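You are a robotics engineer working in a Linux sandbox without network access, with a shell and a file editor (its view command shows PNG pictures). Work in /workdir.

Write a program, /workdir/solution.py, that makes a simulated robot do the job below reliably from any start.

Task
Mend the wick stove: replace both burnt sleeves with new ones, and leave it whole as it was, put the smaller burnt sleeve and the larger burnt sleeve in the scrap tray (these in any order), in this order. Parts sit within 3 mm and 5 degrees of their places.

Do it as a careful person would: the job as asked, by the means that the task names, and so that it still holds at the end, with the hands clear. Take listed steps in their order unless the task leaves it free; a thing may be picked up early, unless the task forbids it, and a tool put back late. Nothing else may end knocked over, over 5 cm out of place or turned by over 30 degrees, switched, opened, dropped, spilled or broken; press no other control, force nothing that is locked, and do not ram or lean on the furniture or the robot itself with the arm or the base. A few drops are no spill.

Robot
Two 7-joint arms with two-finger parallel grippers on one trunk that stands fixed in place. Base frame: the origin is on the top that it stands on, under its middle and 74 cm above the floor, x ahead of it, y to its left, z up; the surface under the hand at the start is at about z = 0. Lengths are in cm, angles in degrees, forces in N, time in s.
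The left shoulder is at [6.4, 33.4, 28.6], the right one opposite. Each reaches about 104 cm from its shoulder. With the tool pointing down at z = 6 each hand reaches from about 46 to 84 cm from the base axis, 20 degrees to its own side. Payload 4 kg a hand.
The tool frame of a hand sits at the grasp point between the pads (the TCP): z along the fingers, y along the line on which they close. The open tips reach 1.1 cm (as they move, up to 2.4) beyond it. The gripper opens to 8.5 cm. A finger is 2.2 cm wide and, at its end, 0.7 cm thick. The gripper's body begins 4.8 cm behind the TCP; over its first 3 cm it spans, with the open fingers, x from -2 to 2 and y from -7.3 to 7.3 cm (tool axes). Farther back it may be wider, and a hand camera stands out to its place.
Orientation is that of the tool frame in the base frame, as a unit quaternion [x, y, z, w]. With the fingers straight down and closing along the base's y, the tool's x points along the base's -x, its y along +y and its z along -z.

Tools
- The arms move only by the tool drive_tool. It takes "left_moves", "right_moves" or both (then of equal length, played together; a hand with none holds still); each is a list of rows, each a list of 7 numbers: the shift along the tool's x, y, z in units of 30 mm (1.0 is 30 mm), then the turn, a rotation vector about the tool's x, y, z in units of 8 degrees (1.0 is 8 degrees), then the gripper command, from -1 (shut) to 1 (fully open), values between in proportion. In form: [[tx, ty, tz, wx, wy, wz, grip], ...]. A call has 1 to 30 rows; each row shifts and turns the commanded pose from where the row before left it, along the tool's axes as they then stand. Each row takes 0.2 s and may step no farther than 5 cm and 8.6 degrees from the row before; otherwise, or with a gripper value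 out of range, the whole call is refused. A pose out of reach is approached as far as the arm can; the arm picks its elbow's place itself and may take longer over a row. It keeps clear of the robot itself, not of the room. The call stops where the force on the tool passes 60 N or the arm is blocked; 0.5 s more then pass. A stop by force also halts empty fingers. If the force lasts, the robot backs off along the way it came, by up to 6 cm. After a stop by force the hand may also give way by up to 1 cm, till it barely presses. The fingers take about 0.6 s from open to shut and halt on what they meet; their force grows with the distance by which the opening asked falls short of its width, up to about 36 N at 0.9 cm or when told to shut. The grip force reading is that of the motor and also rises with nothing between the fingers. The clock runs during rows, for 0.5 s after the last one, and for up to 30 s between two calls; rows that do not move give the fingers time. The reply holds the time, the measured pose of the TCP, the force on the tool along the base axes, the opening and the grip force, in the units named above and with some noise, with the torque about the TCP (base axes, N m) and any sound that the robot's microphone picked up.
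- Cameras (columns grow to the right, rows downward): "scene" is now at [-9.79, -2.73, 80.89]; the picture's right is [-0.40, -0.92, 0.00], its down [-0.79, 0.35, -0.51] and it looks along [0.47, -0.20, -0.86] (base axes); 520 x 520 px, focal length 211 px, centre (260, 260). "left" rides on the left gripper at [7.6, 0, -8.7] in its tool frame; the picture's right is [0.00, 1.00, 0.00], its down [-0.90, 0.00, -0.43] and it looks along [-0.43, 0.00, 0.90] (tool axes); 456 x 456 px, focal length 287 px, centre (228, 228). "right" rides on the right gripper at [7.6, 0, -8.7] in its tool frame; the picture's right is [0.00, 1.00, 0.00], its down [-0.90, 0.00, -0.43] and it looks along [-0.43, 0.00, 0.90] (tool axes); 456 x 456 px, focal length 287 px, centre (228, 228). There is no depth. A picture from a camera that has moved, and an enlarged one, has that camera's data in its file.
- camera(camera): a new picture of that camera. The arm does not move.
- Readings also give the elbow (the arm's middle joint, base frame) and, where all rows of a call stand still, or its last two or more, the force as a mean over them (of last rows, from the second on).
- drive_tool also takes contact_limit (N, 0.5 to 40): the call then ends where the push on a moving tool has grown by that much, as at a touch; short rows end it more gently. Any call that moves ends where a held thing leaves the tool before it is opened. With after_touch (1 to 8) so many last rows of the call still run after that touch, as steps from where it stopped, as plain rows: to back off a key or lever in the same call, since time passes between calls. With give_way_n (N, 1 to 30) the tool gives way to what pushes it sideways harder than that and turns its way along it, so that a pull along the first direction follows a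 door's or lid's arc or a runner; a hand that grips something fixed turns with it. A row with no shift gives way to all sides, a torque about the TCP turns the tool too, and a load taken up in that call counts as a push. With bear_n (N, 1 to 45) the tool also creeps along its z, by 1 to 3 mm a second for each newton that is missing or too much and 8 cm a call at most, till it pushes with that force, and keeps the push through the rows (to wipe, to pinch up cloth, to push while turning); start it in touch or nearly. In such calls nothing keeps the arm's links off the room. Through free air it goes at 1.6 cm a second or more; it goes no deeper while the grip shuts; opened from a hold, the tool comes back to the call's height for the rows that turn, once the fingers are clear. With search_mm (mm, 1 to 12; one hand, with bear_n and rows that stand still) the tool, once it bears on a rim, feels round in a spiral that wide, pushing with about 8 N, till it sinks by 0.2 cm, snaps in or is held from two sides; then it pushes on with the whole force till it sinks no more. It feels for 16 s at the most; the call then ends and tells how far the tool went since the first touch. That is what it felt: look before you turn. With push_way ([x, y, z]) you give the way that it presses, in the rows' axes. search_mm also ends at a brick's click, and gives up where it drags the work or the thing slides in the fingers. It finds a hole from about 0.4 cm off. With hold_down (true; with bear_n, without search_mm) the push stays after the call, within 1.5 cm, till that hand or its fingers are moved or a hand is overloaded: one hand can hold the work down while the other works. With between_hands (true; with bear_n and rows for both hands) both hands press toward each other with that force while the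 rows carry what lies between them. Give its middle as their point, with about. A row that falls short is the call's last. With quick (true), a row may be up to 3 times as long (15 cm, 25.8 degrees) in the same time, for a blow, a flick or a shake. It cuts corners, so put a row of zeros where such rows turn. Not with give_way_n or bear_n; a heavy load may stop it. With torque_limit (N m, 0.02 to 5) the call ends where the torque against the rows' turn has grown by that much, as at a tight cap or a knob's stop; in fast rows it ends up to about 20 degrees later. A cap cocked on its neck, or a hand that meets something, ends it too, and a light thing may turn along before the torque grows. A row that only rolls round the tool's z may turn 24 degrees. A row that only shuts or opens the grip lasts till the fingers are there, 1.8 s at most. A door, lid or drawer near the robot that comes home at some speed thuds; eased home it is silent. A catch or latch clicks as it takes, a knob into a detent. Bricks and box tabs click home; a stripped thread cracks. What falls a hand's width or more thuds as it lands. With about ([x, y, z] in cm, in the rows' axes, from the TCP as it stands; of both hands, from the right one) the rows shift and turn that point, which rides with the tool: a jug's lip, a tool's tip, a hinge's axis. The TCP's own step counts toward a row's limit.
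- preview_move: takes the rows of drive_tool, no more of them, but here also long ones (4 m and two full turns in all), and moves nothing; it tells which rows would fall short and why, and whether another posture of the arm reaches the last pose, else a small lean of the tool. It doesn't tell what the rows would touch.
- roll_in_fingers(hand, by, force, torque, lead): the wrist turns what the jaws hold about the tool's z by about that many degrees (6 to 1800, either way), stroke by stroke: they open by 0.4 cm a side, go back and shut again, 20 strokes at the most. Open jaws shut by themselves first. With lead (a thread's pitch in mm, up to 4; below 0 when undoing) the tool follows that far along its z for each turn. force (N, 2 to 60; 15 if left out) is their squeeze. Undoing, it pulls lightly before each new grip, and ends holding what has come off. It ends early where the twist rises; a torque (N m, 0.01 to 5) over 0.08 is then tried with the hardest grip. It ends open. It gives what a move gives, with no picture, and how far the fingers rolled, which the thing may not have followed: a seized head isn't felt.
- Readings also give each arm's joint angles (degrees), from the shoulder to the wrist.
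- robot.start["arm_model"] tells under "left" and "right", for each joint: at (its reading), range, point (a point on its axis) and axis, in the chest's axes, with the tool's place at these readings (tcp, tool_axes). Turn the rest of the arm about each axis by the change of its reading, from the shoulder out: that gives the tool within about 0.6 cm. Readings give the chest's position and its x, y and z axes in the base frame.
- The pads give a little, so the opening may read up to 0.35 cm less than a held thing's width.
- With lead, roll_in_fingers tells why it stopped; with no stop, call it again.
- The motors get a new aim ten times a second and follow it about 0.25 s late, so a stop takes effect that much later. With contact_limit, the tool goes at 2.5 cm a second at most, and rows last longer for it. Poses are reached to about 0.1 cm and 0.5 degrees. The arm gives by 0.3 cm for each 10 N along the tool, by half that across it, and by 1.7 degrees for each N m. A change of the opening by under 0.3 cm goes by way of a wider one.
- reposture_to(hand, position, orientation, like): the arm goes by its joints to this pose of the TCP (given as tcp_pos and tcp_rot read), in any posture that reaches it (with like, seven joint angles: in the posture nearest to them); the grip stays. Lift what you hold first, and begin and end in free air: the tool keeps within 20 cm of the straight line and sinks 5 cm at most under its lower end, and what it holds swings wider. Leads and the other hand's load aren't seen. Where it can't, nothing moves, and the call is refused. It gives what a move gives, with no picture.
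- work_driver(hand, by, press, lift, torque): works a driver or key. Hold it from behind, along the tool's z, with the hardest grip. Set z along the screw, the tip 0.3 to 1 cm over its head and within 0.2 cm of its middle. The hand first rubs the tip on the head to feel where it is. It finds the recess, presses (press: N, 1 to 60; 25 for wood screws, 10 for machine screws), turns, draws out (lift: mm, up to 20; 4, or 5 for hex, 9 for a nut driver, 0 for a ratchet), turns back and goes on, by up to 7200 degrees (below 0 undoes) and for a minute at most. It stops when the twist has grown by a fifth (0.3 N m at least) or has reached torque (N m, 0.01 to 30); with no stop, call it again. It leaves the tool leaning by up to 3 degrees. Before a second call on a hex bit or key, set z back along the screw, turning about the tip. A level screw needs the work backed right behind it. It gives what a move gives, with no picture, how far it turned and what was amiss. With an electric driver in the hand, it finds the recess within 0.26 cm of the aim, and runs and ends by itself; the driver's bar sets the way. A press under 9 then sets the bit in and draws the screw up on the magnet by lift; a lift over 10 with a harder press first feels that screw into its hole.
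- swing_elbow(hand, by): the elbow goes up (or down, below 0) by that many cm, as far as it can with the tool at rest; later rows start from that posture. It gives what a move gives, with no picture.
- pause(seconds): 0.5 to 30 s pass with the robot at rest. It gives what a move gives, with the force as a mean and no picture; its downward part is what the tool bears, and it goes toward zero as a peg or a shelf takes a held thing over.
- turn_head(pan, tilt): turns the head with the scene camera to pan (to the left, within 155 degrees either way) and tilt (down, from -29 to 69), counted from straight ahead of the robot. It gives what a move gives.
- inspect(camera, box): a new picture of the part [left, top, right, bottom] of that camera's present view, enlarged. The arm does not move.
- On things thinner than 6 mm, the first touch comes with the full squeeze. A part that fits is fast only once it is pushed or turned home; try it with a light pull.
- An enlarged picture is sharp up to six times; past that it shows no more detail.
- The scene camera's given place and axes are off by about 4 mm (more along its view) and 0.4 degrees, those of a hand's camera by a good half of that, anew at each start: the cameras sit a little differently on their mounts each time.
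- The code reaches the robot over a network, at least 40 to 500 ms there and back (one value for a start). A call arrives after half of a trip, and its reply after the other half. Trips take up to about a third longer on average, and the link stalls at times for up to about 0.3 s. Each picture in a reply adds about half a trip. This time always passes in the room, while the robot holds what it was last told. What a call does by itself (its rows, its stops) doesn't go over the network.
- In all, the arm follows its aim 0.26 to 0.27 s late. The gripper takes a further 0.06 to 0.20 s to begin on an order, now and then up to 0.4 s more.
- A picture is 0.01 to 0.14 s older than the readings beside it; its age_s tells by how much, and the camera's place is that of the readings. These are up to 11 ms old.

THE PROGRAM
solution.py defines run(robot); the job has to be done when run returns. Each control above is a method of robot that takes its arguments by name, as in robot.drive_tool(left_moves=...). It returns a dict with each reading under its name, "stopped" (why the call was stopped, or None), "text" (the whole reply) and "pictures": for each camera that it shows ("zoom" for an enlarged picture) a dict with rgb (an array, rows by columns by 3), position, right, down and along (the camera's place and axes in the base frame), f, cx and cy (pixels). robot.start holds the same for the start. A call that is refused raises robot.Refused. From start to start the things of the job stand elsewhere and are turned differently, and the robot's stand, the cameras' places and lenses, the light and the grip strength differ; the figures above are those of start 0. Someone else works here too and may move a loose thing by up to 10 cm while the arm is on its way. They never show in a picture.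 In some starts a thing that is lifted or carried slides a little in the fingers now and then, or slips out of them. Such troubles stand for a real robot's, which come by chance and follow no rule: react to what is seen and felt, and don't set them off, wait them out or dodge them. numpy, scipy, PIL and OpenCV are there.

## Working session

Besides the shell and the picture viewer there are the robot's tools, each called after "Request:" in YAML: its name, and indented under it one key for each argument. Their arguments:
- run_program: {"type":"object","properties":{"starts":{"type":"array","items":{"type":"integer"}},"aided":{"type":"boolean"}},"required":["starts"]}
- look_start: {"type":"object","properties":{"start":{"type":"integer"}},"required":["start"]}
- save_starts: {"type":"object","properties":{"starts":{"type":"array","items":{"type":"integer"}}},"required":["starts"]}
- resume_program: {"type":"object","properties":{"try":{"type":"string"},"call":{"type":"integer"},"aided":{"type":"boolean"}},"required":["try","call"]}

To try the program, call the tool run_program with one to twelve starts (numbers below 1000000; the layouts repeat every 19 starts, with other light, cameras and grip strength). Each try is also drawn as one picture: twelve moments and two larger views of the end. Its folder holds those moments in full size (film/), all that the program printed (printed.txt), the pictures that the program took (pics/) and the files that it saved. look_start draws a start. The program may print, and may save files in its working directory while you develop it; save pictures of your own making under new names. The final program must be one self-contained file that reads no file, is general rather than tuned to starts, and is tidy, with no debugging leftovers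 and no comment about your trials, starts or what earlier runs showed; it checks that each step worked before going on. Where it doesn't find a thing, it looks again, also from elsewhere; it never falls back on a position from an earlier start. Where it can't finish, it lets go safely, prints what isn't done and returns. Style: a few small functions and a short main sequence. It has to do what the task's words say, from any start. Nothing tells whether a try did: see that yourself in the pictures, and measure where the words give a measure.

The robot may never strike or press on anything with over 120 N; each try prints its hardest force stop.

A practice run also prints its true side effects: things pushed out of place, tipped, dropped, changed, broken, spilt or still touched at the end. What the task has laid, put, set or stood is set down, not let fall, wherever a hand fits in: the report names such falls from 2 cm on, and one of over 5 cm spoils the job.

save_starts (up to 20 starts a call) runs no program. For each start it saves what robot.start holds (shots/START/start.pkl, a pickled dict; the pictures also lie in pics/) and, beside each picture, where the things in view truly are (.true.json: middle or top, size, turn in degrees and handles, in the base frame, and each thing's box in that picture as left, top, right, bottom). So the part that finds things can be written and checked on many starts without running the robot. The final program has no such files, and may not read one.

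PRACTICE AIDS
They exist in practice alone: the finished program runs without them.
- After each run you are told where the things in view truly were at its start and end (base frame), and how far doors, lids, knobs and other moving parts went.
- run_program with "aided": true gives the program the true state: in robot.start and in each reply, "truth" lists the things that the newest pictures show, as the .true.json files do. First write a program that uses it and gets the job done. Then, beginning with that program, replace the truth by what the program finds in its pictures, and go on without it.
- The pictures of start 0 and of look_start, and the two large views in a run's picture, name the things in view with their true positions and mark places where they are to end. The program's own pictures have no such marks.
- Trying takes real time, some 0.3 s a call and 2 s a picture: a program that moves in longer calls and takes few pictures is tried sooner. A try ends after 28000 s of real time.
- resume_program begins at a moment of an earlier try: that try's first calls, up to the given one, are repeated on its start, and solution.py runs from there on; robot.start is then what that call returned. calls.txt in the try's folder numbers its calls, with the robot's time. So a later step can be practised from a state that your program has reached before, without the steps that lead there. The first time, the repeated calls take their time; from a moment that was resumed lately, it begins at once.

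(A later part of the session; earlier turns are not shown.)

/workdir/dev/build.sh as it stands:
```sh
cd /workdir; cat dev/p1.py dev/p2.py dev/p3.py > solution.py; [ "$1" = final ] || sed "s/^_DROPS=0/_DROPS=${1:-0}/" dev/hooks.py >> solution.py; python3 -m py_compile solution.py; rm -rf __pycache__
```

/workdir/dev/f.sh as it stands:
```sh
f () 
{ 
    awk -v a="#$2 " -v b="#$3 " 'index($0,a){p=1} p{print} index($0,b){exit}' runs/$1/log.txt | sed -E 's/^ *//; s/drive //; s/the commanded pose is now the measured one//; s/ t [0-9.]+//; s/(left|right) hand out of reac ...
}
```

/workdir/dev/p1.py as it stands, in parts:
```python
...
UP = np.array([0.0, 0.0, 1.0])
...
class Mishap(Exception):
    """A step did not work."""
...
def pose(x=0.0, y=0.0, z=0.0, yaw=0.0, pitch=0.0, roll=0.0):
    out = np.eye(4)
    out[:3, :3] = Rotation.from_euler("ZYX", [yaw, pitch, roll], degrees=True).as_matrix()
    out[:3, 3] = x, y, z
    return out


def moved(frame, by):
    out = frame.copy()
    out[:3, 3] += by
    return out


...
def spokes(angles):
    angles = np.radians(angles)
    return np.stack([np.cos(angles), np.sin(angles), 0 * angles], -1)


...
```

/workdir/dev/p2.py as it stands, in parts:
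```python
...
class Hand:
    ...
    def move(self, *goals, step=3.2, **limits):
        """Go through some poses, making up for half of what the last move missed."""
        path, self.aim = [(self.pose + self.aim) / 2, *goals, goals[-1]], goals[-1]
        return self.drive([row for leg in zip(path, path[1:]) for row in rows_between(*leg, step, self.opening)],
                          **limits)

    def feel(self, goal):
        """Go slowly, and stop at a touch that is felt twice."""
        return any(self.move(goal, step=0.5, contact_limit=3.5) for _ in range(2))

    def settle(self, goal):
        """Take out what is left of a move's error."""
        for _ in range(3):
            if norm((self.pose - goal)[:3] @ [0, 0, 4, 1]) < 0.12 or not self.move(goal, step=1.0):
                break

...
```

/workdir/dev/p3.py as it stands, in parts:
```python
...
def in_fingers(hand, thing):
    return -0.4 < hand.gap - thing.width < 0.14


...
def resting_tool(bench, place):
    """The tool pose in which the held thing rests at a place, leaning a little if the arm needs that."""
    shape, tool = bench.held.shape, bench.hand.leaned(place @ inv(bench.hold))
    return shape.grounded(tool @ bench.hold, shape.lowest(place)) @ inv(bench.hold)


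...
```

Request:
run_program:
  starts: [19,27,28,29,30,31,32,33,34,35,36,56]
  aided: true

```text
start 19: the program ran to its end; ended at 515 s after 223 calls; force stops 0; side effects: none; picture: runs/020_start19/film.png
truly, at the start (base frame, cm): new sleeve middle [63.6, -35.0, 3.4], turned 158.0 degrees; new sleeve middle [38.3, -52.7, 4.2], turned 116.0 degrees; flame spreader middle [12.0, -10.6, 17.6], turned -45.0 degrees; pan support middle [12.7, -9.9, 20.6], turned -45.0 degrees; burnt sleeve middle [12.0, -10.6, 11.9], turned -45.0 degrees; stove scrap top [32.9, -24.7, 0.4], turned -177.0 degrees; leaflet middle [49.2, -6.3, 13.3], turned -48.0 degrees
truly, at the end (base frame, cm): new sleeve middle [12.0, -10.6, 11.9], turned 159.0 degrees; new sleeve middle [12.0, -10.7, 12.7], turned 117.0 degrees; flame spreader middle [12.1, -10.6, 17.6], turned -45.0 degrees; pan support middle [12.7, -9.9, 20.6], turned -45.0 degrees; burnt sleeve middle [37.9, -26.7, 4.6], turned -40.0 degrees; burnt sleeve middle [28.7, -24.8, 3.8], turned 2.0 degrees; stove scrap top [32.9, -24.7, 0.4], turned -177.0 degrees; leaflet middle [49.2, -6.3, 13.3], turned -48.0 degrees; scrap tray middle [32.9, -24.7, 1.3], turned -177.0 degrees; wick stove body middle [11.9, -10.7, 10.4], turned -45.0 degrees

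start 27: the program ran to its end; ended at 541 s after 212 calls; force stops 0; side effects: none; picture: runs/020_start27/film.png
truly, at the start (base frame, cm): new sleeve middle [24.5, -22.3, 3.4], turned -50.0 degrees; new sleeve middle [52.5, -49.0, 4.2], turned -144.0 degrees; flame spreader middle [12.0, -10.6, 17.6], turned -45.0 degrees; pan support middle [12.7, -9.9, 20.6], turned -45.0 degrees; burnt sleeve middle [12.0, -10.6, 11.9], turned -45.0 degrees; stove scrap top [30.0, -44.4, 0.4], turned -62.0 degrees; leaflet middle [56.7, -11.1, 13.3], turned -40.0 degrees; scrap tray middle [30.0, -44.4, 1.3], turned -62.0 degrees
truly, at the end (base frame, cm): new sleeve middle [12.1, -10.6, 11.9], turned 26.0 degrees; flame spreader middle [12.0, -10.6, 17.6], turned -45.0 degrees; pan support middle [12.7, -9.8, 20.6], turned -45.0 degrees; burnt sleeve middle [34.2, -47.7, 4.6], turned -61.0 degrees; burnt sleeve middle [28.8, -40.0, 3.8], turned 29.0 degrees; stove scrap top [30.0, -44.4, 0.4], turned -62.0 degrees; scrap tray middle [30.0, -44.4, 1.3], turned -62.0 degrees

start 28: the program ran to its end; ended at 483 s after 226 calls; force stops 0; side effects: none; picture: runs/020_start28/film.png
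truly, at the start (base frame, cm): new sleeve middle [55.6, -31.4, 3.4], turned -17.0 degrees; new sleeve middle [45.8, -44.1, 4.2], turned 30.0 degrees; flame spreader middle [12.0, -10.6, 17.6], turned -45.0 degrees; pan support middle [12.7, -9.9, 20.6], turned -45.0 degrees; burnt sleeve middle [12.0, -10.6, 11.9], turned -45.0 degrees; stove scrap top [38.6, -18.8, 0.4], turned -48.0 degrees; leaflet middle [59.2, -9.1, 13.3], turned -46.0 degrees; scrap tray middle [38.6, -18.8, 1.3], turned -48.0 degrees
truly, at the end (base frame, cm): new sleeve middle [12.0, -10.7, 11.9], turned 75.0 degrees; flame spreader middle [12.0, -10.7, 17.6], turned -45.0 degrees; pan support middle [12.6, -9.9, 20.6], turned -45.0 degrees; burnt sleeve middle [40.2, -23.8, 4.6], turned -48.0 degrees; burnt sleeve middle [35.9, -15.8, 3.8], turned -50.0 degrees; stove scrap top [38.6, -18.8, 0.4], turned -48.0 degrees; scrap tray middle [38.6, -18.8, 1.3], turned -48.0 degrees; leaflet middle [59.2, -9.1, 13.3], turned -46.0 degrees
moved #113 larger new sleeve 6.5

start 29: the program ran to its end; ended at 690 s after 292 calls; force stops 0; side effects: none; picture: runs/020_start29/film.png
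truly, at the start (base frame, cm): new sleeve middle [48.7, -51.1, 3.4], turned 95.0 degrees; new sleeve middle [34.3, -40.0, 4.2], turned -123.0 degrees; flame spreader middle [12.0, -10.6, 17.6], turned -45.0 degrees; pan support middle [12.7, -9.9, 20.6], turned -45.0 degrees; burnt sleeve middle [12.0, -10.6, 12.7], turned -45.0 degrees; burnt sleeve middle [12.0, -10.6, 11.9], turned -45.0 degrees; stove scrap top [43.3, -22.9, 0.4], turned 137.0 degrees; leaflet middle [60.1, -12.9, 13.3], turned -42.0 degrees
truly, at the end (base frame, cm): new sleeve middle [12.0, -10.6, 11.9], turned 94.0 degrees; new sleeve middle [12.1, -10.6, 12.7], turned -124.0 degrees; flame spreader middle [12.1, -10.5, 17.6], turned 118.0 degrees; pan support middle [12.7, -9.8, 20.6], turned -45.0 degrees; burnt sleeve middle [45.4, -27.6, 4.6], turned -45.0 degrees; burnt sleeve middle [39.3, -20.8, 3.8], turned -122.0 degrees; stove scrap top [43.3, -22.9, 0.4], turned 137.0 degrees; leaflet middle [60.1, -12.9, 13.3], turned -42.0 degrees; scrap tray middle [43.3, -22.9, 1.3], turned 137.0 degrees
mishap #153 the arm was stopped on its way
found #162 flame spreader [12.  1.  1.] 143 err [-0.    0.06  0.1 ] tilt 144
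slid #182 flame spreader <-0.30 0.08 -0.20|0.8 -0.7 0.5>
moved #195 flame spreader 3.7
slid #211 flame spreader <0.03 -0.02 -0.63|0.3 -0.1 0.6>

start 30: the program ran to its end; ended at 483 s after 227 calls; force stops 0; side effects: none; picture: runs/020_start30/film.png
truly, at the start (base frame, cm): new sleeve middle [60.2, -49.1, 3.4], turned 26.0 degrees; new sleeve middle [36.9, -50.6, 4.2], turned 178.0 degrees; flame spreader middle [12.0, -10.6, 17.6], turned -45.0 degrees; pan support middle [12.7, -9.9, 20.6], turned -45.0 degrees; burnt sleeve middle [12.0, -10.6, 11.9], turned -45.0 degrees; stove scrap top [28.0, -28.4, 0.4], turned 127.0 degrees; leaflet middle [51.9, -8.4, 13.3], turned -31.0 degrees
truly, at the end (base frame, cm): new sleeve middle [12.0, -10.6, 11.9], turned 25.0 degrees; flame spreader middle [12.0, -10.6, 17.6], turned -45.0 degrees; pan support middle [12.6, -9.9, 20.6], turned -45.0 degrees; burnt sleeve middle [32.6, -31.4, 4.6], turned -39.0 degrees; burnt sleeve middle [26.2, -24.7, 3.8], turned -120.0 degrees; stove scrap top [28.0, -28.4, 0.4], turned 127.0 degrees; scrap tray middle [28.0, -28.4, 1.3], turned 127.0 degrees; leaflet middle [51.9, -8.4, 13.3], turned -31.0 degrees; wick stove body middle [11.9, -10.7, 10.4], turned -45.0 degrees
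slid #29 pan support <-0.01 -0.08 -1.08|0.1 0.0 -0.1>
slid #205 larger burnt sleeve <-0.18 0.03 -2.38|0.8 1.1 0.1>

start 31: the program ran to its end; ended at 506 s after 206 calls; force stops 0; side effects: none; picture: runs/020_start31/film.png
truly, at the start (base frame, cm): new sleeve middle [38.8, -25.3, 3.4], turned 55.0 degrees; new sleeve middle [52.0, -33.3, 4.2], turned -71.0 degrees; flame spreader middle [12.0, -10.6, 17.6], turned -45.0 degrees; pan support middle [12.7, -9.9, 20.6], turned -45.0 degrees; burnt sleeve middle [12.0, -10.6, 11.9], turned -45.0 degrees; stove scrap top [30.1, -41.3, 0.4], turned 54.0 degrees; leaflet middle [60.9, -12.7, 13.3], turned -52.0 degrees; scrap tray middle [30.1, -41.3, 1.3], turned 54.0 degrees
truly, at the end (base frame, cm): new sleeve middle [12.1, -10.6, 11.9], turned 54.0 degrees; new sleeve middle [12.1, -10.6, 12.7], turned -54.0 degrees; flame spreader middle [12.1, -10.5, 17.6], turned -45.0 degrees; pan support middle [12.8, -9.9, 20.6], turned -45.0 degrees; burnt sleeve middle [28.6, -46.4, 4.6], turned -52.0 degrees; burnt sleeve middle [32.4, -37.8, 3.8], turned -9.0 degrees; stove scrap top [30.1, -41.3, 0.4], turned 54.0 degrees; scrap tray middle [30.1, -41.3, 1.3], turned 54.0 degrees

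start 32: the program ran to its end; ended at 532 s after 225 calls; force stops 0; side effects: none; picture: runs/020_start32/film.png
truly, at the start (base frame, cm): new sleeve middle [50.4, -49.2, 3.4], turned 42.0 degrees; new sleeve middle [56.3, -38.1, 4.2], turned -147.0 degrees; flame spreader middle [12.0, -10.6, 17.6], turned -45.0 degrees; pan support middle [12.7, -9.9, 20.6], turned -45.0 degrees; burnt sleeve middle [12.0, -10.6, 12.7], turned -45.0 degrees; burnt sleeve middle [12.0, -10.6, 11.9], turned -45.0 degrees; stove scrap top [34.1, -29.3, 0.4], turned 127.0 degrees; leaflet middle [49.8, -6.7, 13.3], turned -55.0 degrees; wick stove body middle [11.9, -10.7, 10.4], turned -45.0 degrees; scrap tray middle [34.1, -29.3, 1.3], turned 127.0 degrees
truly, at the end (base frame, cm): new sleeve middle [12.1, -10.6, 11.9], turned -3.0 degrees; new sleeve middle [12.1, -10.5, 12.7], turned -70.0 degrees; flame spreader middle [12.1, -10.5, 17.6], turned -47.0 degrees; pan support middle [12.6, -9.9, 20.6], turned -45.0 degrees; burnt sleeve middle [38.4, -32.2, 4.6], turned -80.0 degrees; burnt sleeve middle [31.6, -25.9, 3.8], turned -50.0 degrees; stove scrap top [34.1, -29.3, 0.4], turned 127.0 degrees; scrap tray middle [34.1, -29.3, 1.3], turned 127.0 degrees; leaflet middle [49.8, -6.7, 13.3], turned -55.0 degrees
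slid #46 flame spreader <0.02 0.04 -0.47|0.1 -0.0 -0.7>
slid #66 larger burnt sleeve <0.01 0.05 -3.04|-0.9 0.9 0.2>
moved #118 larger new sleeve 6.2
slid #130 larger new sleeve <0.04 0.00 -2.16|-1.1 0.3 -0.5>
slid #205 larger burnt sleeve <-0.02 0.03 -0.52|-1.3 0.2 -0.2>

start 33: the program ran to its end; ended at 575 s after 246 calls; force stops 0; side effects: none; picture: runs/020_start33/film.png
truly, at the start (base frame, cm): new sleeve middle [66.1, -39.9, 3.4], turned 166.0 degrees; new sleeve middle [44.2, -44.0, 4.2], turned -28.0 degrees; flame spreader middle [12.0, -10.6, 17.6], turned -45.0 degrees; pan support middle [12.7, -9.9, 20.6], turned -45.0 degrees; burnt sleeve middle [12.0, -10.6, 11.9], turned -45.0 degrees; stove scrap top [28.8, -26.2, 0.4], turned -166.0 degrees; leaflet middle [56.0, -7.1, 13.3], turned -50.0 degrees
truly, at the end (base frame, cm): new sleeve middle [12.0, -10.6, 11.9], turned 166.0 degrees; new sleeve middle [12.1, -10.6, 12.7], turned -26.0 degrees; flame spreader middle [12.1, -10.6, 17.6], turned -45.0 degrees; pan support middle [12.7, -9.9, 20.6], turned -45.0 degrees; burnt sleeve middle [34.2, -26.9, 4.6], turned -50.0 degrees; burnt sleeve middle [24.7, -26.1, 3.8], turned -58.0 degrees; stove scrap top [28.9, -26.2, 0.4], turned -166.0 degrees; scrap tray middle [28.9, -26.2, 1.3], turned -166.0 degrees; leaflet middle [56.0, -7.1, 13.3], turned -50.0 degrees; wick stove body middle [11.9, -10.7, 10.4], turned -45.0 degrees
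mishap #167 the fingers missed the pan support
moved #171 pan support 9.9

start 34: the program ran to its end; ended at 480 s after 225 calls; force stops 0; side effects: none; picture: runs/020_start34/film.png
truly, at the start (base frame, cm): new sleeve middle [40.6, -60.3, 3.4], turned -76.0 degrees; new sleeve middle [49.4, -47.4, 4.2], turned 178.0 degrees; flame spreader middle [12.0, -10.6, 17.6], turned -45.0 degrees; pan support middle [12.7, -9.9, 20.6], turned -45.0 degrees; burnt sleeve middle [12.0, -10.6, 11.9], turned -45.0 degrees; stove scrap top [30.0, -43.7, 0.4], turned 59.0 degrees; leaflet middle [59.4, -23.7, 13.3], turned -39.0 degrees; scrap tray middle [30.0, -43.7, 1.3], turned 59.0 degrees
truly, at the end (base frame, cm): new sleeve middle [12.0, -10.5, 11.9], turned -74.0 degrees; flame spreader middle [12.0, -10.6, 17.6], turned -45.0 degrees; pan support middle [12.8, -9.9, 20.6], turned -45.0 degrees; burnt sleeve middle [34.3, -40.1, 4.6], turned -47.0 degrees; burnt sleeve middle [28.1, -46.9, 3.8], turned -11.0 degrees; stove scrap top [30.0, -43.7, 0.4], turned 59.0 degrees; scrap tray middle [30.0, -43.7, 1.3], turned 59.0 degrees; leaflet middle [59.4, -23.7, 13.3], turned -39.0 degrees

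start 35: the program ran to its end; ended at 526 s after 244 calls; force stops 0; side effects: none; picture: runs/020_start35/film.png
truly, at the start (base frame, cm): new sleeve middle [53.4, -34.0, 3.4], turned 115.0 degrees; new sleeve middle [36.1, -56.4, 4.2], turned -159.0 degrees; flame spreader middle [12.0, -10.6, 17.6], turned -45.0 degrees; pan support middle [12.7, -9.9, 20.6], turned -45.0 degrees; burnt sleeve middle [12.0, -10.6, 11.9], turned -45.0 degrees; stove scrap top [30.3, -32.5, 0.4], turned -16.0 degrees; leaflet middle [61.2, -12.4, 13.3], turned -47.0 degrees
truly, at the end (base frame, cm): new sleeve middle [11.9, -10.6, 11.9], turned 133.0 degrees; new sleeve middle [12.0, -10.6, 12.7], turned -175.0 degrees; flame spreader middle [12.1, -10.6, 17.6], turned -45.0 degrees; pan support middle [12.6, -9.8, 20.6], turned -45.0 degrees; burnt sleeve middle [35.4, -32.2, 4.6], turned -33.0 degrees; burnt sleeve middle [26.4, -30.6, 3.8], turned 77.0 degrees; stove scrap top [30.3, -32.5, 0.4], turned -16.0 degrees; scrap tray middle [30.3, -32.5, 1.3], turned -16.0 degrees; leaflet middle [61.2, -12.4, 13.3], turned -47.0 degrees
mishap #139 the larger new sleeve does not come to rest where it should

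start 36: the program ran to its end; ended at 453 s after 206 calls; force stops 0; side effects: none; picture: runs/020_start36/film.png
truly, at the start (base frame, cm): new sleeve middle [33.0, -47.4, 3.4], turned -123.0 degrees; new sleeve middle [56.0, -55.6, 4.2], turned 153.0 degrees; flame spreader middle [12.0, -10.6, 17.6], turned -45.0 degrees; pan support middle [12.7, -9.9, 20.6], turned -45.0 degrees; burnt sleeve middle [12.0, -10.6, 11.9], turned -45.0 degrees; stove scrap top [34.7, -21.1, 0.4], turned 100.0 degrees; leaflet middle [64.0, -14.9, 13.3], turned -47.0 degrees; scrap tray middle [34.7, -21.1, 1.3], turned 100.0 degrees
truly, at the end (base frame, cm): new sleeve middle [12.0, -10.6, 11.9], turned -123.0 degrees; flame spreader middle [12.0, -10.6, 17.6], turned -45.0 degrees; pan support middle [12.6, -9.9, 20.6], turned -45.0 degrees; burnt sleeve middle [37.7, -25.6, 4.6], turned -37.0 degrees; burnt sleeve middle [34.0, -17.0, 3.8], turned 40.0 degrees; stove scrap top [34.7, -21.1, 0.4], turned 100.0 degrees; scrap tray middle [34.7, -21.1, 1.3], turned 100.0 degrees; leaflet middle [64.0, -14.9, 13.3], turned -47.0 degrees; wick stove body middle [11.9, -10.7, 10.4], turned -45.0 degrees

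start 56: the program ran to its end; ended at 508 s after 239 calls; force stops 0; side effects: none; picture: runs/020_start56/film.png
truly, at the start (base frame, cm): new sleeve middle [10.0, 2.3, 3.4], turned -135.0 degrees; new sleeve middle [17.1, -3.8, 4.2], turned -17.0 degrees; flame spreader middle [38.9, 37.5, 17.6], turned -135.0 degrees; pan support middle [39.6, 36.8, 20.6], turned -135.0 degrees; burnt sleeve middle [38.9, 37.5, 12.7], turned -135.0 degrees; burnt sleeve middle [38.9, 37.5, 11.9], turned -135.0 degrees; stove scrap top [24.3, 16.1, 0.4], turned -159.0 degrees; leaflet middle [41.0, -2.7, 13.3], turned -138.0 degrees; wick stove body middle [38.7, 37.6, 10.4], turned -135.0 degrees; scrap tray middle [24.3, 16.1, 1.3], turned -159.0 degrees
truly, at the end (base frame, cm): new sleeve middle [38.8, 37.5, 11.9], turned 92.0 degrees; flame spreader middle [38.8, 37.6, 17.6], turned -135.0 degrees; pan support middle [39.6, 36.9, 20.6], turned -135.0 degrees; burnt sleeve middle [28.9, 18.0, 4.6], turned -140.0 degrees; burnt sleeve middle [20.8, 13.8, 3.8], turned -114.0 degrees; stove scrap top [24.3, 16.1, 0.4], turned -159.0 degrees; scrap tray middle [24.3, 16.1, 1.3], turned -159.0 degrees; leaflet middle [41.0, -2.7, 13.3], turned -138.0 degrees; wick stove body middle [38.7, 37.8, 10.4], turned -135.0 degrees
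```

```bash
cd /workdir; sed -n 138,142p runs/019_start19/calls.txt | cut -c1-150; cat > solution.py <<'E'
def run(robot):
    print(robot.start["right_tcp_pos"], robot.start["clock"])
    r = robot.drive_tool(right_moves=[[0,0,0,0,0,0,-1]], bear_n=6, search_mm=3, push_way=[0,0,1])
    print(r["stopped"], [l for l in r["text"].split("\n") if not l.startswith(("left","chest","head","right_j","right_e"))])
    r = robot.drive_tool(right_moves=[[0,0,0,0,0,0,0.88]]*2)
    r = robot.drive_tool(right_moves=[[0,0,-.5,0,0,0,0.88]]*8)
    print([(t["name"], t["centre"], t["tilt"]) for t in robot.camera(camera="right")["truth"] if "centre" in t])
E
```

```text
138 342.0 s drive_tool
139 344.2 s drive_tool
140 345.6 s drive_tool
141 346.7 s drive_tool
142 348.4 s drive_tool
```

Request:
resume_program:
  try: "019_start19"
  call: 140
  aided: true

```text
start 19: the program ran to its end; ended at 368 s after 4 calls; force stops 0; side effects: none; picture: runs/021_start19/film.png
truly, at the start (base frame, cm): new sleeve middle [63.6, -35.0, 3.4], turned 158.0 degrees; new sleeve middle [38.3, -52.7, 4.2], turned 116.0 degrees; flame spreader middle [12.0, -10.6, 17.6], turned -45.0 degrees; pan support middle [12.7, -9.9, 20.6], turned -45.0 degrees; burnt sleeve middle [12.0, -10.6, 11.9], turned -45.0 degrees; stove scrap top [32.9, -24.7, 0.4], turned -177.0 degrees; leaflet middle [49.2, -6.3, 13.3], turned -48.0 degrees
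truly, at the end (base frame, cm): new sleeve middle [12.0, -10.3, 11.9], turned 177.0 degrees; new sleeve middle [12.1, -10.3, 12.7], turned 141.0 degrees; flame spreader middle [28.8, -10.9, 1.4], turned 105.0 degrees; pan support middle [18.3, 10.9, 1.0], turned -15.0 degrees; burnt sleeve middle [32.9, -41.9, 4.2], turned -57.0 degrees; burnt sleeve middle [45.9, -41.1, 3.4], turned -45.0 degrees; stove scrap top [32.9, -24.7, 0.4], turned -177.0 degrees; wick stove body middle [11.9, -10.4, 10.4], turned -49.0 degrees; scrap tray middle [32.9, -24.7, 1.3], turned -177.0 degrees; leaflet middle [49.2, -6.3, 13.3], turned -48.0 degrees
[12.09, -10.54, 13.89] 345.6
None ['clock: 363.3', 'right_tcp_pos: [11.92, -10.24, 13.31]', 'right_tcp_rot: [0.994, -0.105, 0.007, 0.001]', 'right_force: [2.8, -2.8, 7.5]', 'right_mean force: [0.28, 0.14, 5.07]', 'right_wrist_torque: [-0.09, 0.15, 0.08]', 'right_finger_gap: 5.92', 'right_gripper_force: 43.1', "right joints allow a turn about the tool's z of: [90.0, -360.0]", 'the right tool went since the first touch: [-0.18, 0.34, 0.0]']
[('new sleeve', [12.0, -10.3, 11.9], 0), ('new sleeve', [12.1, -10.3, 12.7], 0), ('flame spreader', [28.8, -10.9, 1.4], 0), ('pan support', [18.3, 10.9, 1.0], 0), ('burnt sleeve', [45.9, -41.1, 3.4], 0), ('wick stove body', [11.9, -10.4, 10.4], 0), ('scrap tray', [32.9, -24.7, 1.3], 0), ('leaflet', [49.2, -6.3, 13.3], 0)]
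```

```bash
cd /workdir; python3 - <<'E'
import sys; sys.path.insert(0,'/workdir/dev'); from ed import *
fn('p3','lower','''
def touch_down(hand, tool, play):
    """Go down gently through a tool pose till something bears; how far above it that was."""
    above = moved(tool, (play + 1.3) * UP)
    if hand.feel(above):
        hand.settle(above)
        for force in (3.5, 7):
            if hand.pose[2, 3] - tool[2, 3] > play:
                hand.move(moved(tool, -(play + 0.6) * UP), step=0.2, contact_limit=force)
    return hand.pose[2, 3] - tool[2, 3]


def lower(bench, place, play):
    """Lower the held thing till it rests at the height of its place; if it catches on a lip, try a little aside."""
    tool = resting_tool(bench, place)
    for aside in (0, *0.1 * spokes(np.arange(0, 360, 120))):
        height = touch_down(bench.hand, moved(tool, aside), play)
        if not (-play - 0.25 < height < max(play, 1.2) and in_fingers(bench.hand, bench.held)):
            break
        if height <= play:
            return
    raise Mishap(f"the {bench.held.name} does not come to rest where it should")
''')
E
sh dev/build.sh 3; . dev/f.sh;  f 020_start35 134 150 150 | head -22; cat runs/018_start37/printed.txt | cut -c1-120 | head -30
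```

```text
#134 <12.1 -10.6 26.3|-15.7 -0.3 0.2> F 1 0 0 gap 5.8 J 56 -7 -16 121 -2 66 -87 
< check_hold True larger new sleeve <-0.0 0.0 -4.7|-0.5 0.3 -0.1> 0.7 err [0.0 0.0 0.08] tilt 0
#136 <12.0 -10.5 26.6|-14.7 -0.7 -0.0> F 0 0 -1 gap 5.8 J 57 -7 -16 121 -2 66 -87 
> lower  <12.0 -10.5 8.5|-15.0 0.0 0.0> 0.30
#137 <11.9 -10.6 14.8|-14.3 -0.3 0.2> F 0 -1 -1 gap 5.8 J 58 6 -19 136 3 38 -93 3.5
#138 <11.9 -10.5 13.9|-14.3 -0.3 0.2> F 0 1 0 gap 5.8 J 58 8 -19 137 5 36 -95 3.5 TOUCH
#139 <11.9 -10.5 13.8|-14.5 -0.3 0.0> F 0 -1 1 gap 5.8 J 58 8 -19 137 5 36 -95 7 TOUCH
MISHAP the larger new sleeve does not come to rest where it should
> draw_back 
#140 <11.9 -10.5 13.9|-14.5 -0.3 0.0> F 2 -2 1 gap 5.8 J 58 8 -19 137 5 36 -95 
#141 <11.9 -10.5 15.8|-14.5 -0.3 0.2> F -1 -1 0 gap 5.8 J 57 4 -19 135 2 41 -92 10
> fit_in  larger new sleeve
> travel  <12.0 -10.6 26.6|-14.5 -0.3 -179.9>
#142 <12.1 -10.6 26.5|-14.5 -0.2 0.1> F 0 0 -1 gap 5.8 J 54 -8 -18 121 -2 66 -85 
< check_hold True larger new sleeve <-0.0 0.0 -4.6|-1.9 0.2 -0.1> 0.7 err [0.0 0.0 0.07] tilt 0
#144 <12.0 -10.5 26.6|-13.2 -0.3 0.0> F 0 0 -1 gap 5.8 J 54 -8 -18 121 -2 66 -84 
> lower  <11.9 -10.5 8.5|-15.0 0.0 0.0> 0.30
#145 <11.9 -10.5 14.9|-13.2 -0.3 0.0> F 0 -1 0 gap 5.8 J 56 6 -21 136 4 38 -93 3.5
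#146 <12.0 -10.6 14.9|-13.2 -0.3 0.0> F 0 0 -1 gap 5.8 J 56 6 -20 136 4 38 -92 
#147 <12.0 -10.5 14.7|-13.2 -0.3 0.0> F 1 0 0 gap 5.8 J 56 6 -20 136 4 38 -93 
#148 <11.9 -10.6 13.2|-13.2 -0.2 0.1> F 1 -1 1 gap 5.8 J 57 9 -20 138 6 34 -95 3.5 TOUCH
#149 <11.9 -10.6 13.2|-13.2 -0.2 0.1> F 0 0 0 gap 8.0 J 57 9 -20 138 6 34 -95 
TEST DROP #27 pan support 3
found #38 pan support [54. 49.  1.] 180 err [-0.96  0.44  0.07] tilt 180
moved #71 pan support inf
moved #77 pan support 9.3
slid #95 flame spreader <-0.01 0.09 -0.56|0.0 0.1 -0.6>
TEST DROP #113 larger burnt sleeve 10
found #122 larger burnt sleeve [79. 45.  3.] 90 err [ 0.06 -0.16 -0.28] tilt 90
slid #151 larger burnt sleeve <-0.23 -0.11 0.03|-0.6 -4.3 -2.2>
TEST DROP #239 flame spreader 7
found #248 flame spreader [46. 49.  1.] 0 err [-0.16 -0.08 -0.05] tilt 0
TEST DROP #317 smaller burnt sleeve 10
found #326 smaller burnt sleeve [54. 44.  4.] 0 err [-0.11 -0.05 -0.  ] tilt 0
moved #359 larger burnt sleeve 5.3
```

Request:
run_program:
  starts: [6,41,47,51,53,94]
  aided: true

```text
start 6: the program ran to its end; ended at 674 s after 299 calls; force stops 0; side effects: none; picture: runs/022_start6/film.png
truly, at the start (base frame, cm): new sleeve middle [43.3, -21.1, 3.4], turned -49.0 degrees; new sleeve middle [40.5, -41.3, 4.2], turned 150.0 degrees; flame spreader middle [12.0, -10.6, 17.6], turned -45.0 degrees; pan support middle [12.7, -9.9, 20.6], turned -45.0 degrees; burnt sleeve middle [12.0, -10.6, 12.7], turned -45.0 degrees; burnt sleeve middle [12.0, -10.6, 11.9], turned -45.0 degrees; stove scrap top [29.4, -30.0, 0.4], turned 6.0 degrees; leaflet middle [62.3, -15.5, 13.3], turned -50.0 degrees
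truly, at the end (base frame, cm): new sleeve middle [12.1, -10.6, 11.9], turned -18.0 degrees; new sleeve middle [12.0, -10.6, 12.7], turned 140.0 degrees; flame spreader middle [12.1, -10.5, 17.6], turned -45.0 degrees; pan support middle [12.7, -9.8, 20.6], turned -45.0 degrees; burnt sleeve middle [34.1, -27.1, 4.6], turned -39.0 degrees; burnt sleeve middle [25.3, -29.2, 3.8], turned -81.0 degrees; stove scrap top [29.4, -30.0, 0.4], turned 6.0 degrees; scrap tray middle [29.4, -30.0, 1.3], turned 6.0 degrees; leaflet middle [62.3, -15.5, 13.3], turned -50.0 degrees; wick stove body middle [11.9, -10.8, 10.4], turned -45.0 degrees
TEST DROP #29 pan support 7
found #38 pan support [16.  7.  1.] 0 err [-0.56 -0.79  0.  ] tilt 0
TEST DROP #120 smaller new sleeve 3
found #129 smaller new sleeve [ 43. -38.   4.] 0 err [ 0.09  0.12 -0.  ] tilt 0
TEST DROP #146 smaller new sleeve 1
found #155 smaller new sleeve [ 43. -38.   4.] 0 err [ 0.17  0.18 -0.  ] tilt 0
moved #183 larger new sleeve 6.8

start 41: the program ran to its end; ended at 980 s after 381 calls; force stops 0; side effects: stove outer old was dropped, not set down; stove trivet was dropped, not set down; picture: runs/022_start41/film.png
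truly, at the start (base frame, cm): new sleeve middle [27.1, -21.6, 3.4], turned 91.0 degrees; new sleeve middle [40.1, -56.6, 4.2], turned 51.0 degrees; flame spreader middle [12.0, -10.6, 17.6], turned -45.0 degrees; pan support middle [12.7, -9.9, 20.6], turned -45.0 degrees; burnt sleeve middle [12.0, -10.6, 11.9], turned -45.0 degrees; stove scrap top [36.2, -35.6, 0.4], turned -150.0 degrees; leaflet middle [62.6, -18.5, 13.3], turned -54.0 degrees; scrap tray middle [36.2, -35.6, 1.3], turned -150.0 degrees
truly, at the end (base frame, cm): new sleeve middle [12.1, -10.7, 11.9], turned -27.0 degrees; flame spreader middle [12.1, -10.6, 17.6], turned -45.0 degrees; pan support middle [12.8, -9.9, 20.6], turned -45.0 degrees; burnt sleeve middle [39.3, -31.2, 4.6], turned -45.0 degrees; burnt sleeve middle [32.9, -37.8, 3.8], turned 38.0 degrees; stove scrap top [36.2, -35.7, 0.4], turned -149.0 degrees; scrap tray middle [36.2, -35.7, 1.3], turned -149.0 degrees; leaflet middle [62.6, -18.5, 13.3], turned -54.0 degrees
TEST DROP #29 pan support 5
found #38 pan support [13.  1.  6.] 52 err [-0.55 -0.51  0.47] tilt 52
slid #59 pan support <-0.23 0.04 -0.21|-0.0 -6.7 -0.2>
TEST DROP #94 larger burnt sleeve 7
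found #103 larger burnt sleeve [ 46. -24.   3.] 90 err [ 0.06  0.   -0.05] tilt 90
mishap #183 the arm was stopped on its way
found #192 larger new sleeve [ 15. -29.   3.] 90 err [-0.04  0.05  0.01] tilt 90
slid #220 larger new sleeve <-0.42 0.07 -0.26|-0.5 -8.8 -0.4>
slid #271 pan support <0.18 0.08 -1.21|-0.0 -0.1 -0.0>
TEST DROP #272 pan support 6
found #282 pan support [23. 22.  1.] 0 err [-0.94 -0.26  0.  ] tilt 0
mishap #300 the arm was stopped on its way
found #309 pan support [22. 12.  1.] 0 err [-0.88 -0.38  0.  ] tilt 0

start 47: the program ran to its end; ended at 949 s after 352 calls; force stops 0; side effects: none; picture: runs/022_start47/film.png
truly, at the start (base frame, cm): new sleeve middle [55.6, -31.4, 3.4], turned -17.0 degrees; new sleeve middle [45.8, -44.1, 4.2], turned 30.0 degrees; flame spreader middle [12.0, -10.6, 17.6], turned -45.0 degrees; pan support middle [12.7, -9.9, 20.6], turned -45.0 degrees; burnt sleeve middle [12.0, -10.6, 11.9], turned -45.0 degrees; stove scrap top [38.6, -18.8, 0.4], turned -48.0 degrees; leaflet middle [59.2, -9.1, 13.3], turned -46.0 degrees; scrap tray middle [38.6, -18.8, 1.3], turned -48.0 degrees
truly, at the end (base frame, cm): new sleeve middle [12.4, -10.8, 11.9], turned 57.0 degrees; new sleeve middle [12.4, -10.8, 12.7], turned 117.0 degrees; flame spreader middle [7.2, 0.8, 1.4], turned -55.0 degrees; pan support middle [57.7, -47.2, 1.0], turned -165.0 degrees; burnt sleeve middle [30.9, 12.0, 3.4], turned -44.0 degrees; stove scrap top [38.6, -18.8, 0.4], turned -48.0 degrees; wick stove body middle [12.3, -10.9, 10.4], turned -48.0 degrees
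TEST DROP #29 pan support 4
found #39 pan support [14. 20.  1.] 180 err [-0.67  0.6   0.04] tilt 180
mishap #62 the arm was stopped on its way
found #72 pan support [ 59. -66.   1.] 179 err [-0.79  0.38 -0.04] tilt 180
moved #105 pan support 13.2
moved #165 smaller new sleeve inf
found #171 smaller new sleeve [ 41. -43.   2.] 90 err [ 0.11 -0.1   0.08] tilt 90
TEST DROP #240 flame spreader 4
found #249 flame spreader [15.  6.  1.] 0 err [ 0.06 -0.07 -0.05] tilt 0
TEST DROP #268 flame spreader 5
found #277 flame spreader [7. 1. 2.] 144 err [-0.04 -0.02  0.24] tilt 144
mishap #294 the fingers met something on their way to the flame spreader
found #304 flame spreader [7. 1. 2.] 143 err [-0.01 -0.05  0.32] tilt 144
mishap #322 the fingers met something on their way to the flame spreader
found #332 flame spreader [7. 1. 2.] 143 err [-0.02 -0.03  0.12] tilt 144
mishap #349 the fingers met something on their way to the flame spreader
Cannot go on: the fingers met something on their way to the flame spreader
Not done: fit in the flame spreader
Not done: fit in the pan support
Not done: scrap the smaller burnt sleeve
Not done: scrap the larger burnt sleeve

start 51: the program ran to its end; ended at 518 s after 155 calls; force stops 0; side effects: stove outer old was dropped, not set down; picture: runs/022_start51/film.png
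truly, at the start (base frame, cm): new sleeve middle [50.4, -49.2, 3.4], turned 42.0 degrees; new sleeve middle [56.3, -38.1, 4.2], turned -147.0 degrees; flame spreader middle [12.0, -10.6, 17.6], turned -45.0 degrees; pan support middle [12.7, -9.9, 20.6], turned -45.0 degrees; burnt sleeve middle [12.0, -10.6, 11.9], turned -45.0 degrees; stove scrap top [34.1, -29.3, 0.4], turned 127.0 degrees; leaflet middle [49.8, -6.7, 13.3], turned -55.0 degrees; wick stove body middle [11.9, -10.7, 10.4], turned -45.0 degrees; scrap tray middle [34.1, -29.3, 1.3], turned 127.0 degrees
truly, at the end (base frame, cm): new sleeve middle [50.4, -49.2, 3.4], turned 42.0 degrees; new sleeve middle [56.3, -38.1, 4.2], turned -147.0 degrees; flame spreader middle [29.4, -12.0, 1.4], turned -45.0 degrees; pan support middle [18.6, 12.1, 1.0], turned -30.0 degrees; burnt sleeve middle [12.0, -10.6, 12.7], turned -45.0 degrees; burnt sleeve middle [11.0, -25.1, 3.0], turned -148.0 degrees; stove scrap top [34.1, -29.3, 0.4], turned 127.0 degrees
TEST DROP #74 larger burnt sleeve 8
found #83 larger burnt sleeve [ 11. -25.   3.] 90 err [-0.24 -0.17  0.03] tilt 90
mishap #95 the arm does not reach
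found #103 larger burnt sleeve [ 11. -25.   3.] 89 err [-0.22 -0.21 -0.09] tilt 90
mishap #114 the arm does not reach
found #122 larger burnt sleeve [ 11. -25.   3.] 89 err [-0.18 -0.21 -0.16] tilt 90
mishap #133 the arm does not reach
found #141 larger burnt sleeve [ 11. -25.   3.] 89 err [-0.2  -0.2  -0.11] tilt 90
mishap #152 the arm does not reach
Cannot go on: the arm does not reach
Not done: set aside the larger burnt sleeve
Not done: set aside the smaller burnt sleeve
Not done: fit in the smaller new sleeve
Not done: fit in the larger new sleeve
Not done: fit in the flame spreader
Not done: fit in the pan support
Not done: scrap the smaller burnt sleeve
Not done: scrap the larger burnt sleeve

start 53: the program ran to its end; ended at 863 s after 352 calls; force stops 0; side effects: none; picture: runs/022_start53/film.png
truly, at the start (base frame, cm): new sleeve middle [40.6, -60.3, 3.4], turned -76.0 degrees; new sleeve middle [49.4, -47.4, 4.2], turned 178.0 degrees; flame spreader middle [12.0, -10.6, 17.6], turned -45.0 degrees; pan support middle [12.7, -9.9, 20.6], turned -45.0 degrees; burnt sleeve middle [12.0, -10.6, 11.9], turned -45.0 degrees; stove scrap top [30.0, -43.7, 0.4], turned 59.0 degrees; scrap tray middle [30.0, -43.7, 1.3], turned 59.0 degrees; leaflet middle [59.4, -23.7, 13.3], turned -39.0 degrees
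truly, at the end (base frame, cm): new sleeve middle [12.0, -10.6, 11.9], turned -75.0 degrees; new sleeve middle [11.9, -10.6, 12.7], turned 179.0 degrees; flame spreader middle [12.0, -10.5, 17.6], turned -87.0 degrees; pan support middle [12.6, -9.9, 20.6], turned -45.0 degrees; burnt sleeve middle [30.7, -38.0, 4.6], turned -52.0 degrees; burnt sleeve middle [27.8, -47.0, 3.8], turned -17.0 degrees; stove scrap top [30.0, -43.7, 0.4], turned 59.0 degrees; scrap tray middle [30.0, -43.7, 1.3], turned 59.0 degrees; leaflet middle [59.4, -23.7, 13.3], turned -39.0 degrees
TEST DROP #29 pan support 6
found #38 pan support [15.  6.  1.] 0 err [-0.6  -0.77 -0.  ] tilt 0
TEST DROP #55 flame spreader 10
found #64 flame spreader [24. -7.  2.] 142 err [ 0.07 -0.08  0.58] tilt 144
slid #83 flame spreader <-1.02 0.06 -1.86|-1.2 -8.1 -0.4>
mishap #89 the flame spreader is not in the fingers
found #102 flame spreader [ 56. -59.   2.] 0 err [0.   0.   1.01] tilt 0
mishap #120 the fingers missed the flame spreader
found #129 flame spreader [ 55. -54.   1.] 0 err [-0.01 -0.08 -0.05] tilt 0
slid #170 smaller burnt sleeve <-0.10 0.01 -0.40|1.4 -0.3 0.1>
TEST DROP #234 flame spreader 10
found #244 flame spreader [ 55. -52.   1.] 0 err [-0.01 -0.02 -0.05] tilt 0
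slid #309 smaller burnt sleeve <0.12 0.05 -2.30|0.5 0.7 0.3>

start 94: the program ran to its end; ended at 1251 s after 536 calls; force stops 0; side effects: none; picture: runs/022_start94/film.png
truly, at the start (base frame, cm): new sleeve middle [10.0, 2.3, 3.4], turned -135.0 degrees; new sleeve middle [17.1, -3.8, 4.2], turned -17.0 degrees; flame spreader middle [38.9, 37.5, 17.6], turned -135.0 degrees; pan support middle [39.6, 36.8, 20.6], turned -135.0 degrees; burnt sleeve middle [38.9, 37.5, 12.7], turned -135.0 degrees; burnt sleeve middle [38.9, 37.5, 11.9], turned -135.0 degrees; stove scrap top [24.3, 16.1, 0.4], turned -159.0 degrees; leaflet middle [41.0, -2.7, 13.3], turned -138.0 degrees; wick stove body middle [38.7, 37.6, 10.4], turned -135.0 degrees; scrap tray middle [24.3, 16.1, 1.3], turned -159.0 degrees
truly, at the end (base frame, cm): new sleeve middle [38.9, 37.4, 11.9], turned -92.0 degrees; flame spreader middle [38.9, 37.4, 17.6], turned -23.0 degrees; pan support middle [39.6, 36.9, 20.6], turned -135.0 degrees; burnt sleeve middle [28.2, 19.5, 4.6], turned -168.0 degrees; burnt sleeve middle [20.8, 13.8, 3.8], turned 110.0 degrees; stove scrap top [24.3, 16.1, 0.4], turned -159.0 degrees; scrap tray middle [24.3, 16.1, 1.3], turned -159.0 degrees; leaflet middle [41.0, -2.7, 13.3], turned -138.0 degrees; wick stove body middle [38.7, 37.6, 10.4], turned -135.0 degrees
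TEST DROP #91 smaller burnt sleeve 8
found #100 smaller burnt sleeve [51. 37.  4.] 0 err [0.1  0.13 0.  ] tilt 0
moved #134 larger new sleeve 5.5
TEST DROP #175 flame spreader 9
found #184 flame spreader [73. 33.  2.] 35 err [0.6  0.41 0.67] tilt 144
mishap #202 the fingers missed the flame spreader
found #212 flame spreader [73. 30.  1.] 144 err [ 0.17  0.09 -0.16] tilt 144
mishap #230 the fingers met something on their way to the flame spreader
found #241 flame spreader [73. 31.  1.] 144 err [ 0.2   0.1  -0.17] tilt 144
moved #262 flame spreader 2.2
mishap #269 the fingers missed the flame spreader
found #278 flame spreader [72. 29.  1.] 144 err [ 0.14  0.13 -0.17] tilt 144
moved #292 flame spreader 1.9
moved #295 flame spreader 1.6
slid #306 flame spreader <-0.43 -0.24 0.33|0.5 -2.0 0.0>
slid #315 flame spreader <-0.32 0.22 -0.40|-0.2 1.6 -0.2>
TEST DROP #333 flame spreader 10
found #344 flame spreader [54. 34.  1.] 144 err [ 0.04  0.1  -0.34] tilt 144
moved #357 flame spreader inf
mishap #364 the fingers met something on their way to the flame spreader
found #373 flame spreader [55. 34.  1.] 143 err [ 0.04  0.2  -0.24] tilt 144
moved #385 flame spreader inf
mishap #394 the fingers met something on their way to the flame spreader
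found #403 flame spreader [55. 34.  1.] 143 err [ 0.04  0.2  -0.2 ] tilt 144
slid #421 flame spreader <-0.35 -0.10 -0.11|-1.1 -3.7 -0.8>
slid #431 flame spreader <-0.45 0.24 -0.21|0.1 0.7 0.0>
moved #439 flame spreader 3.8
```

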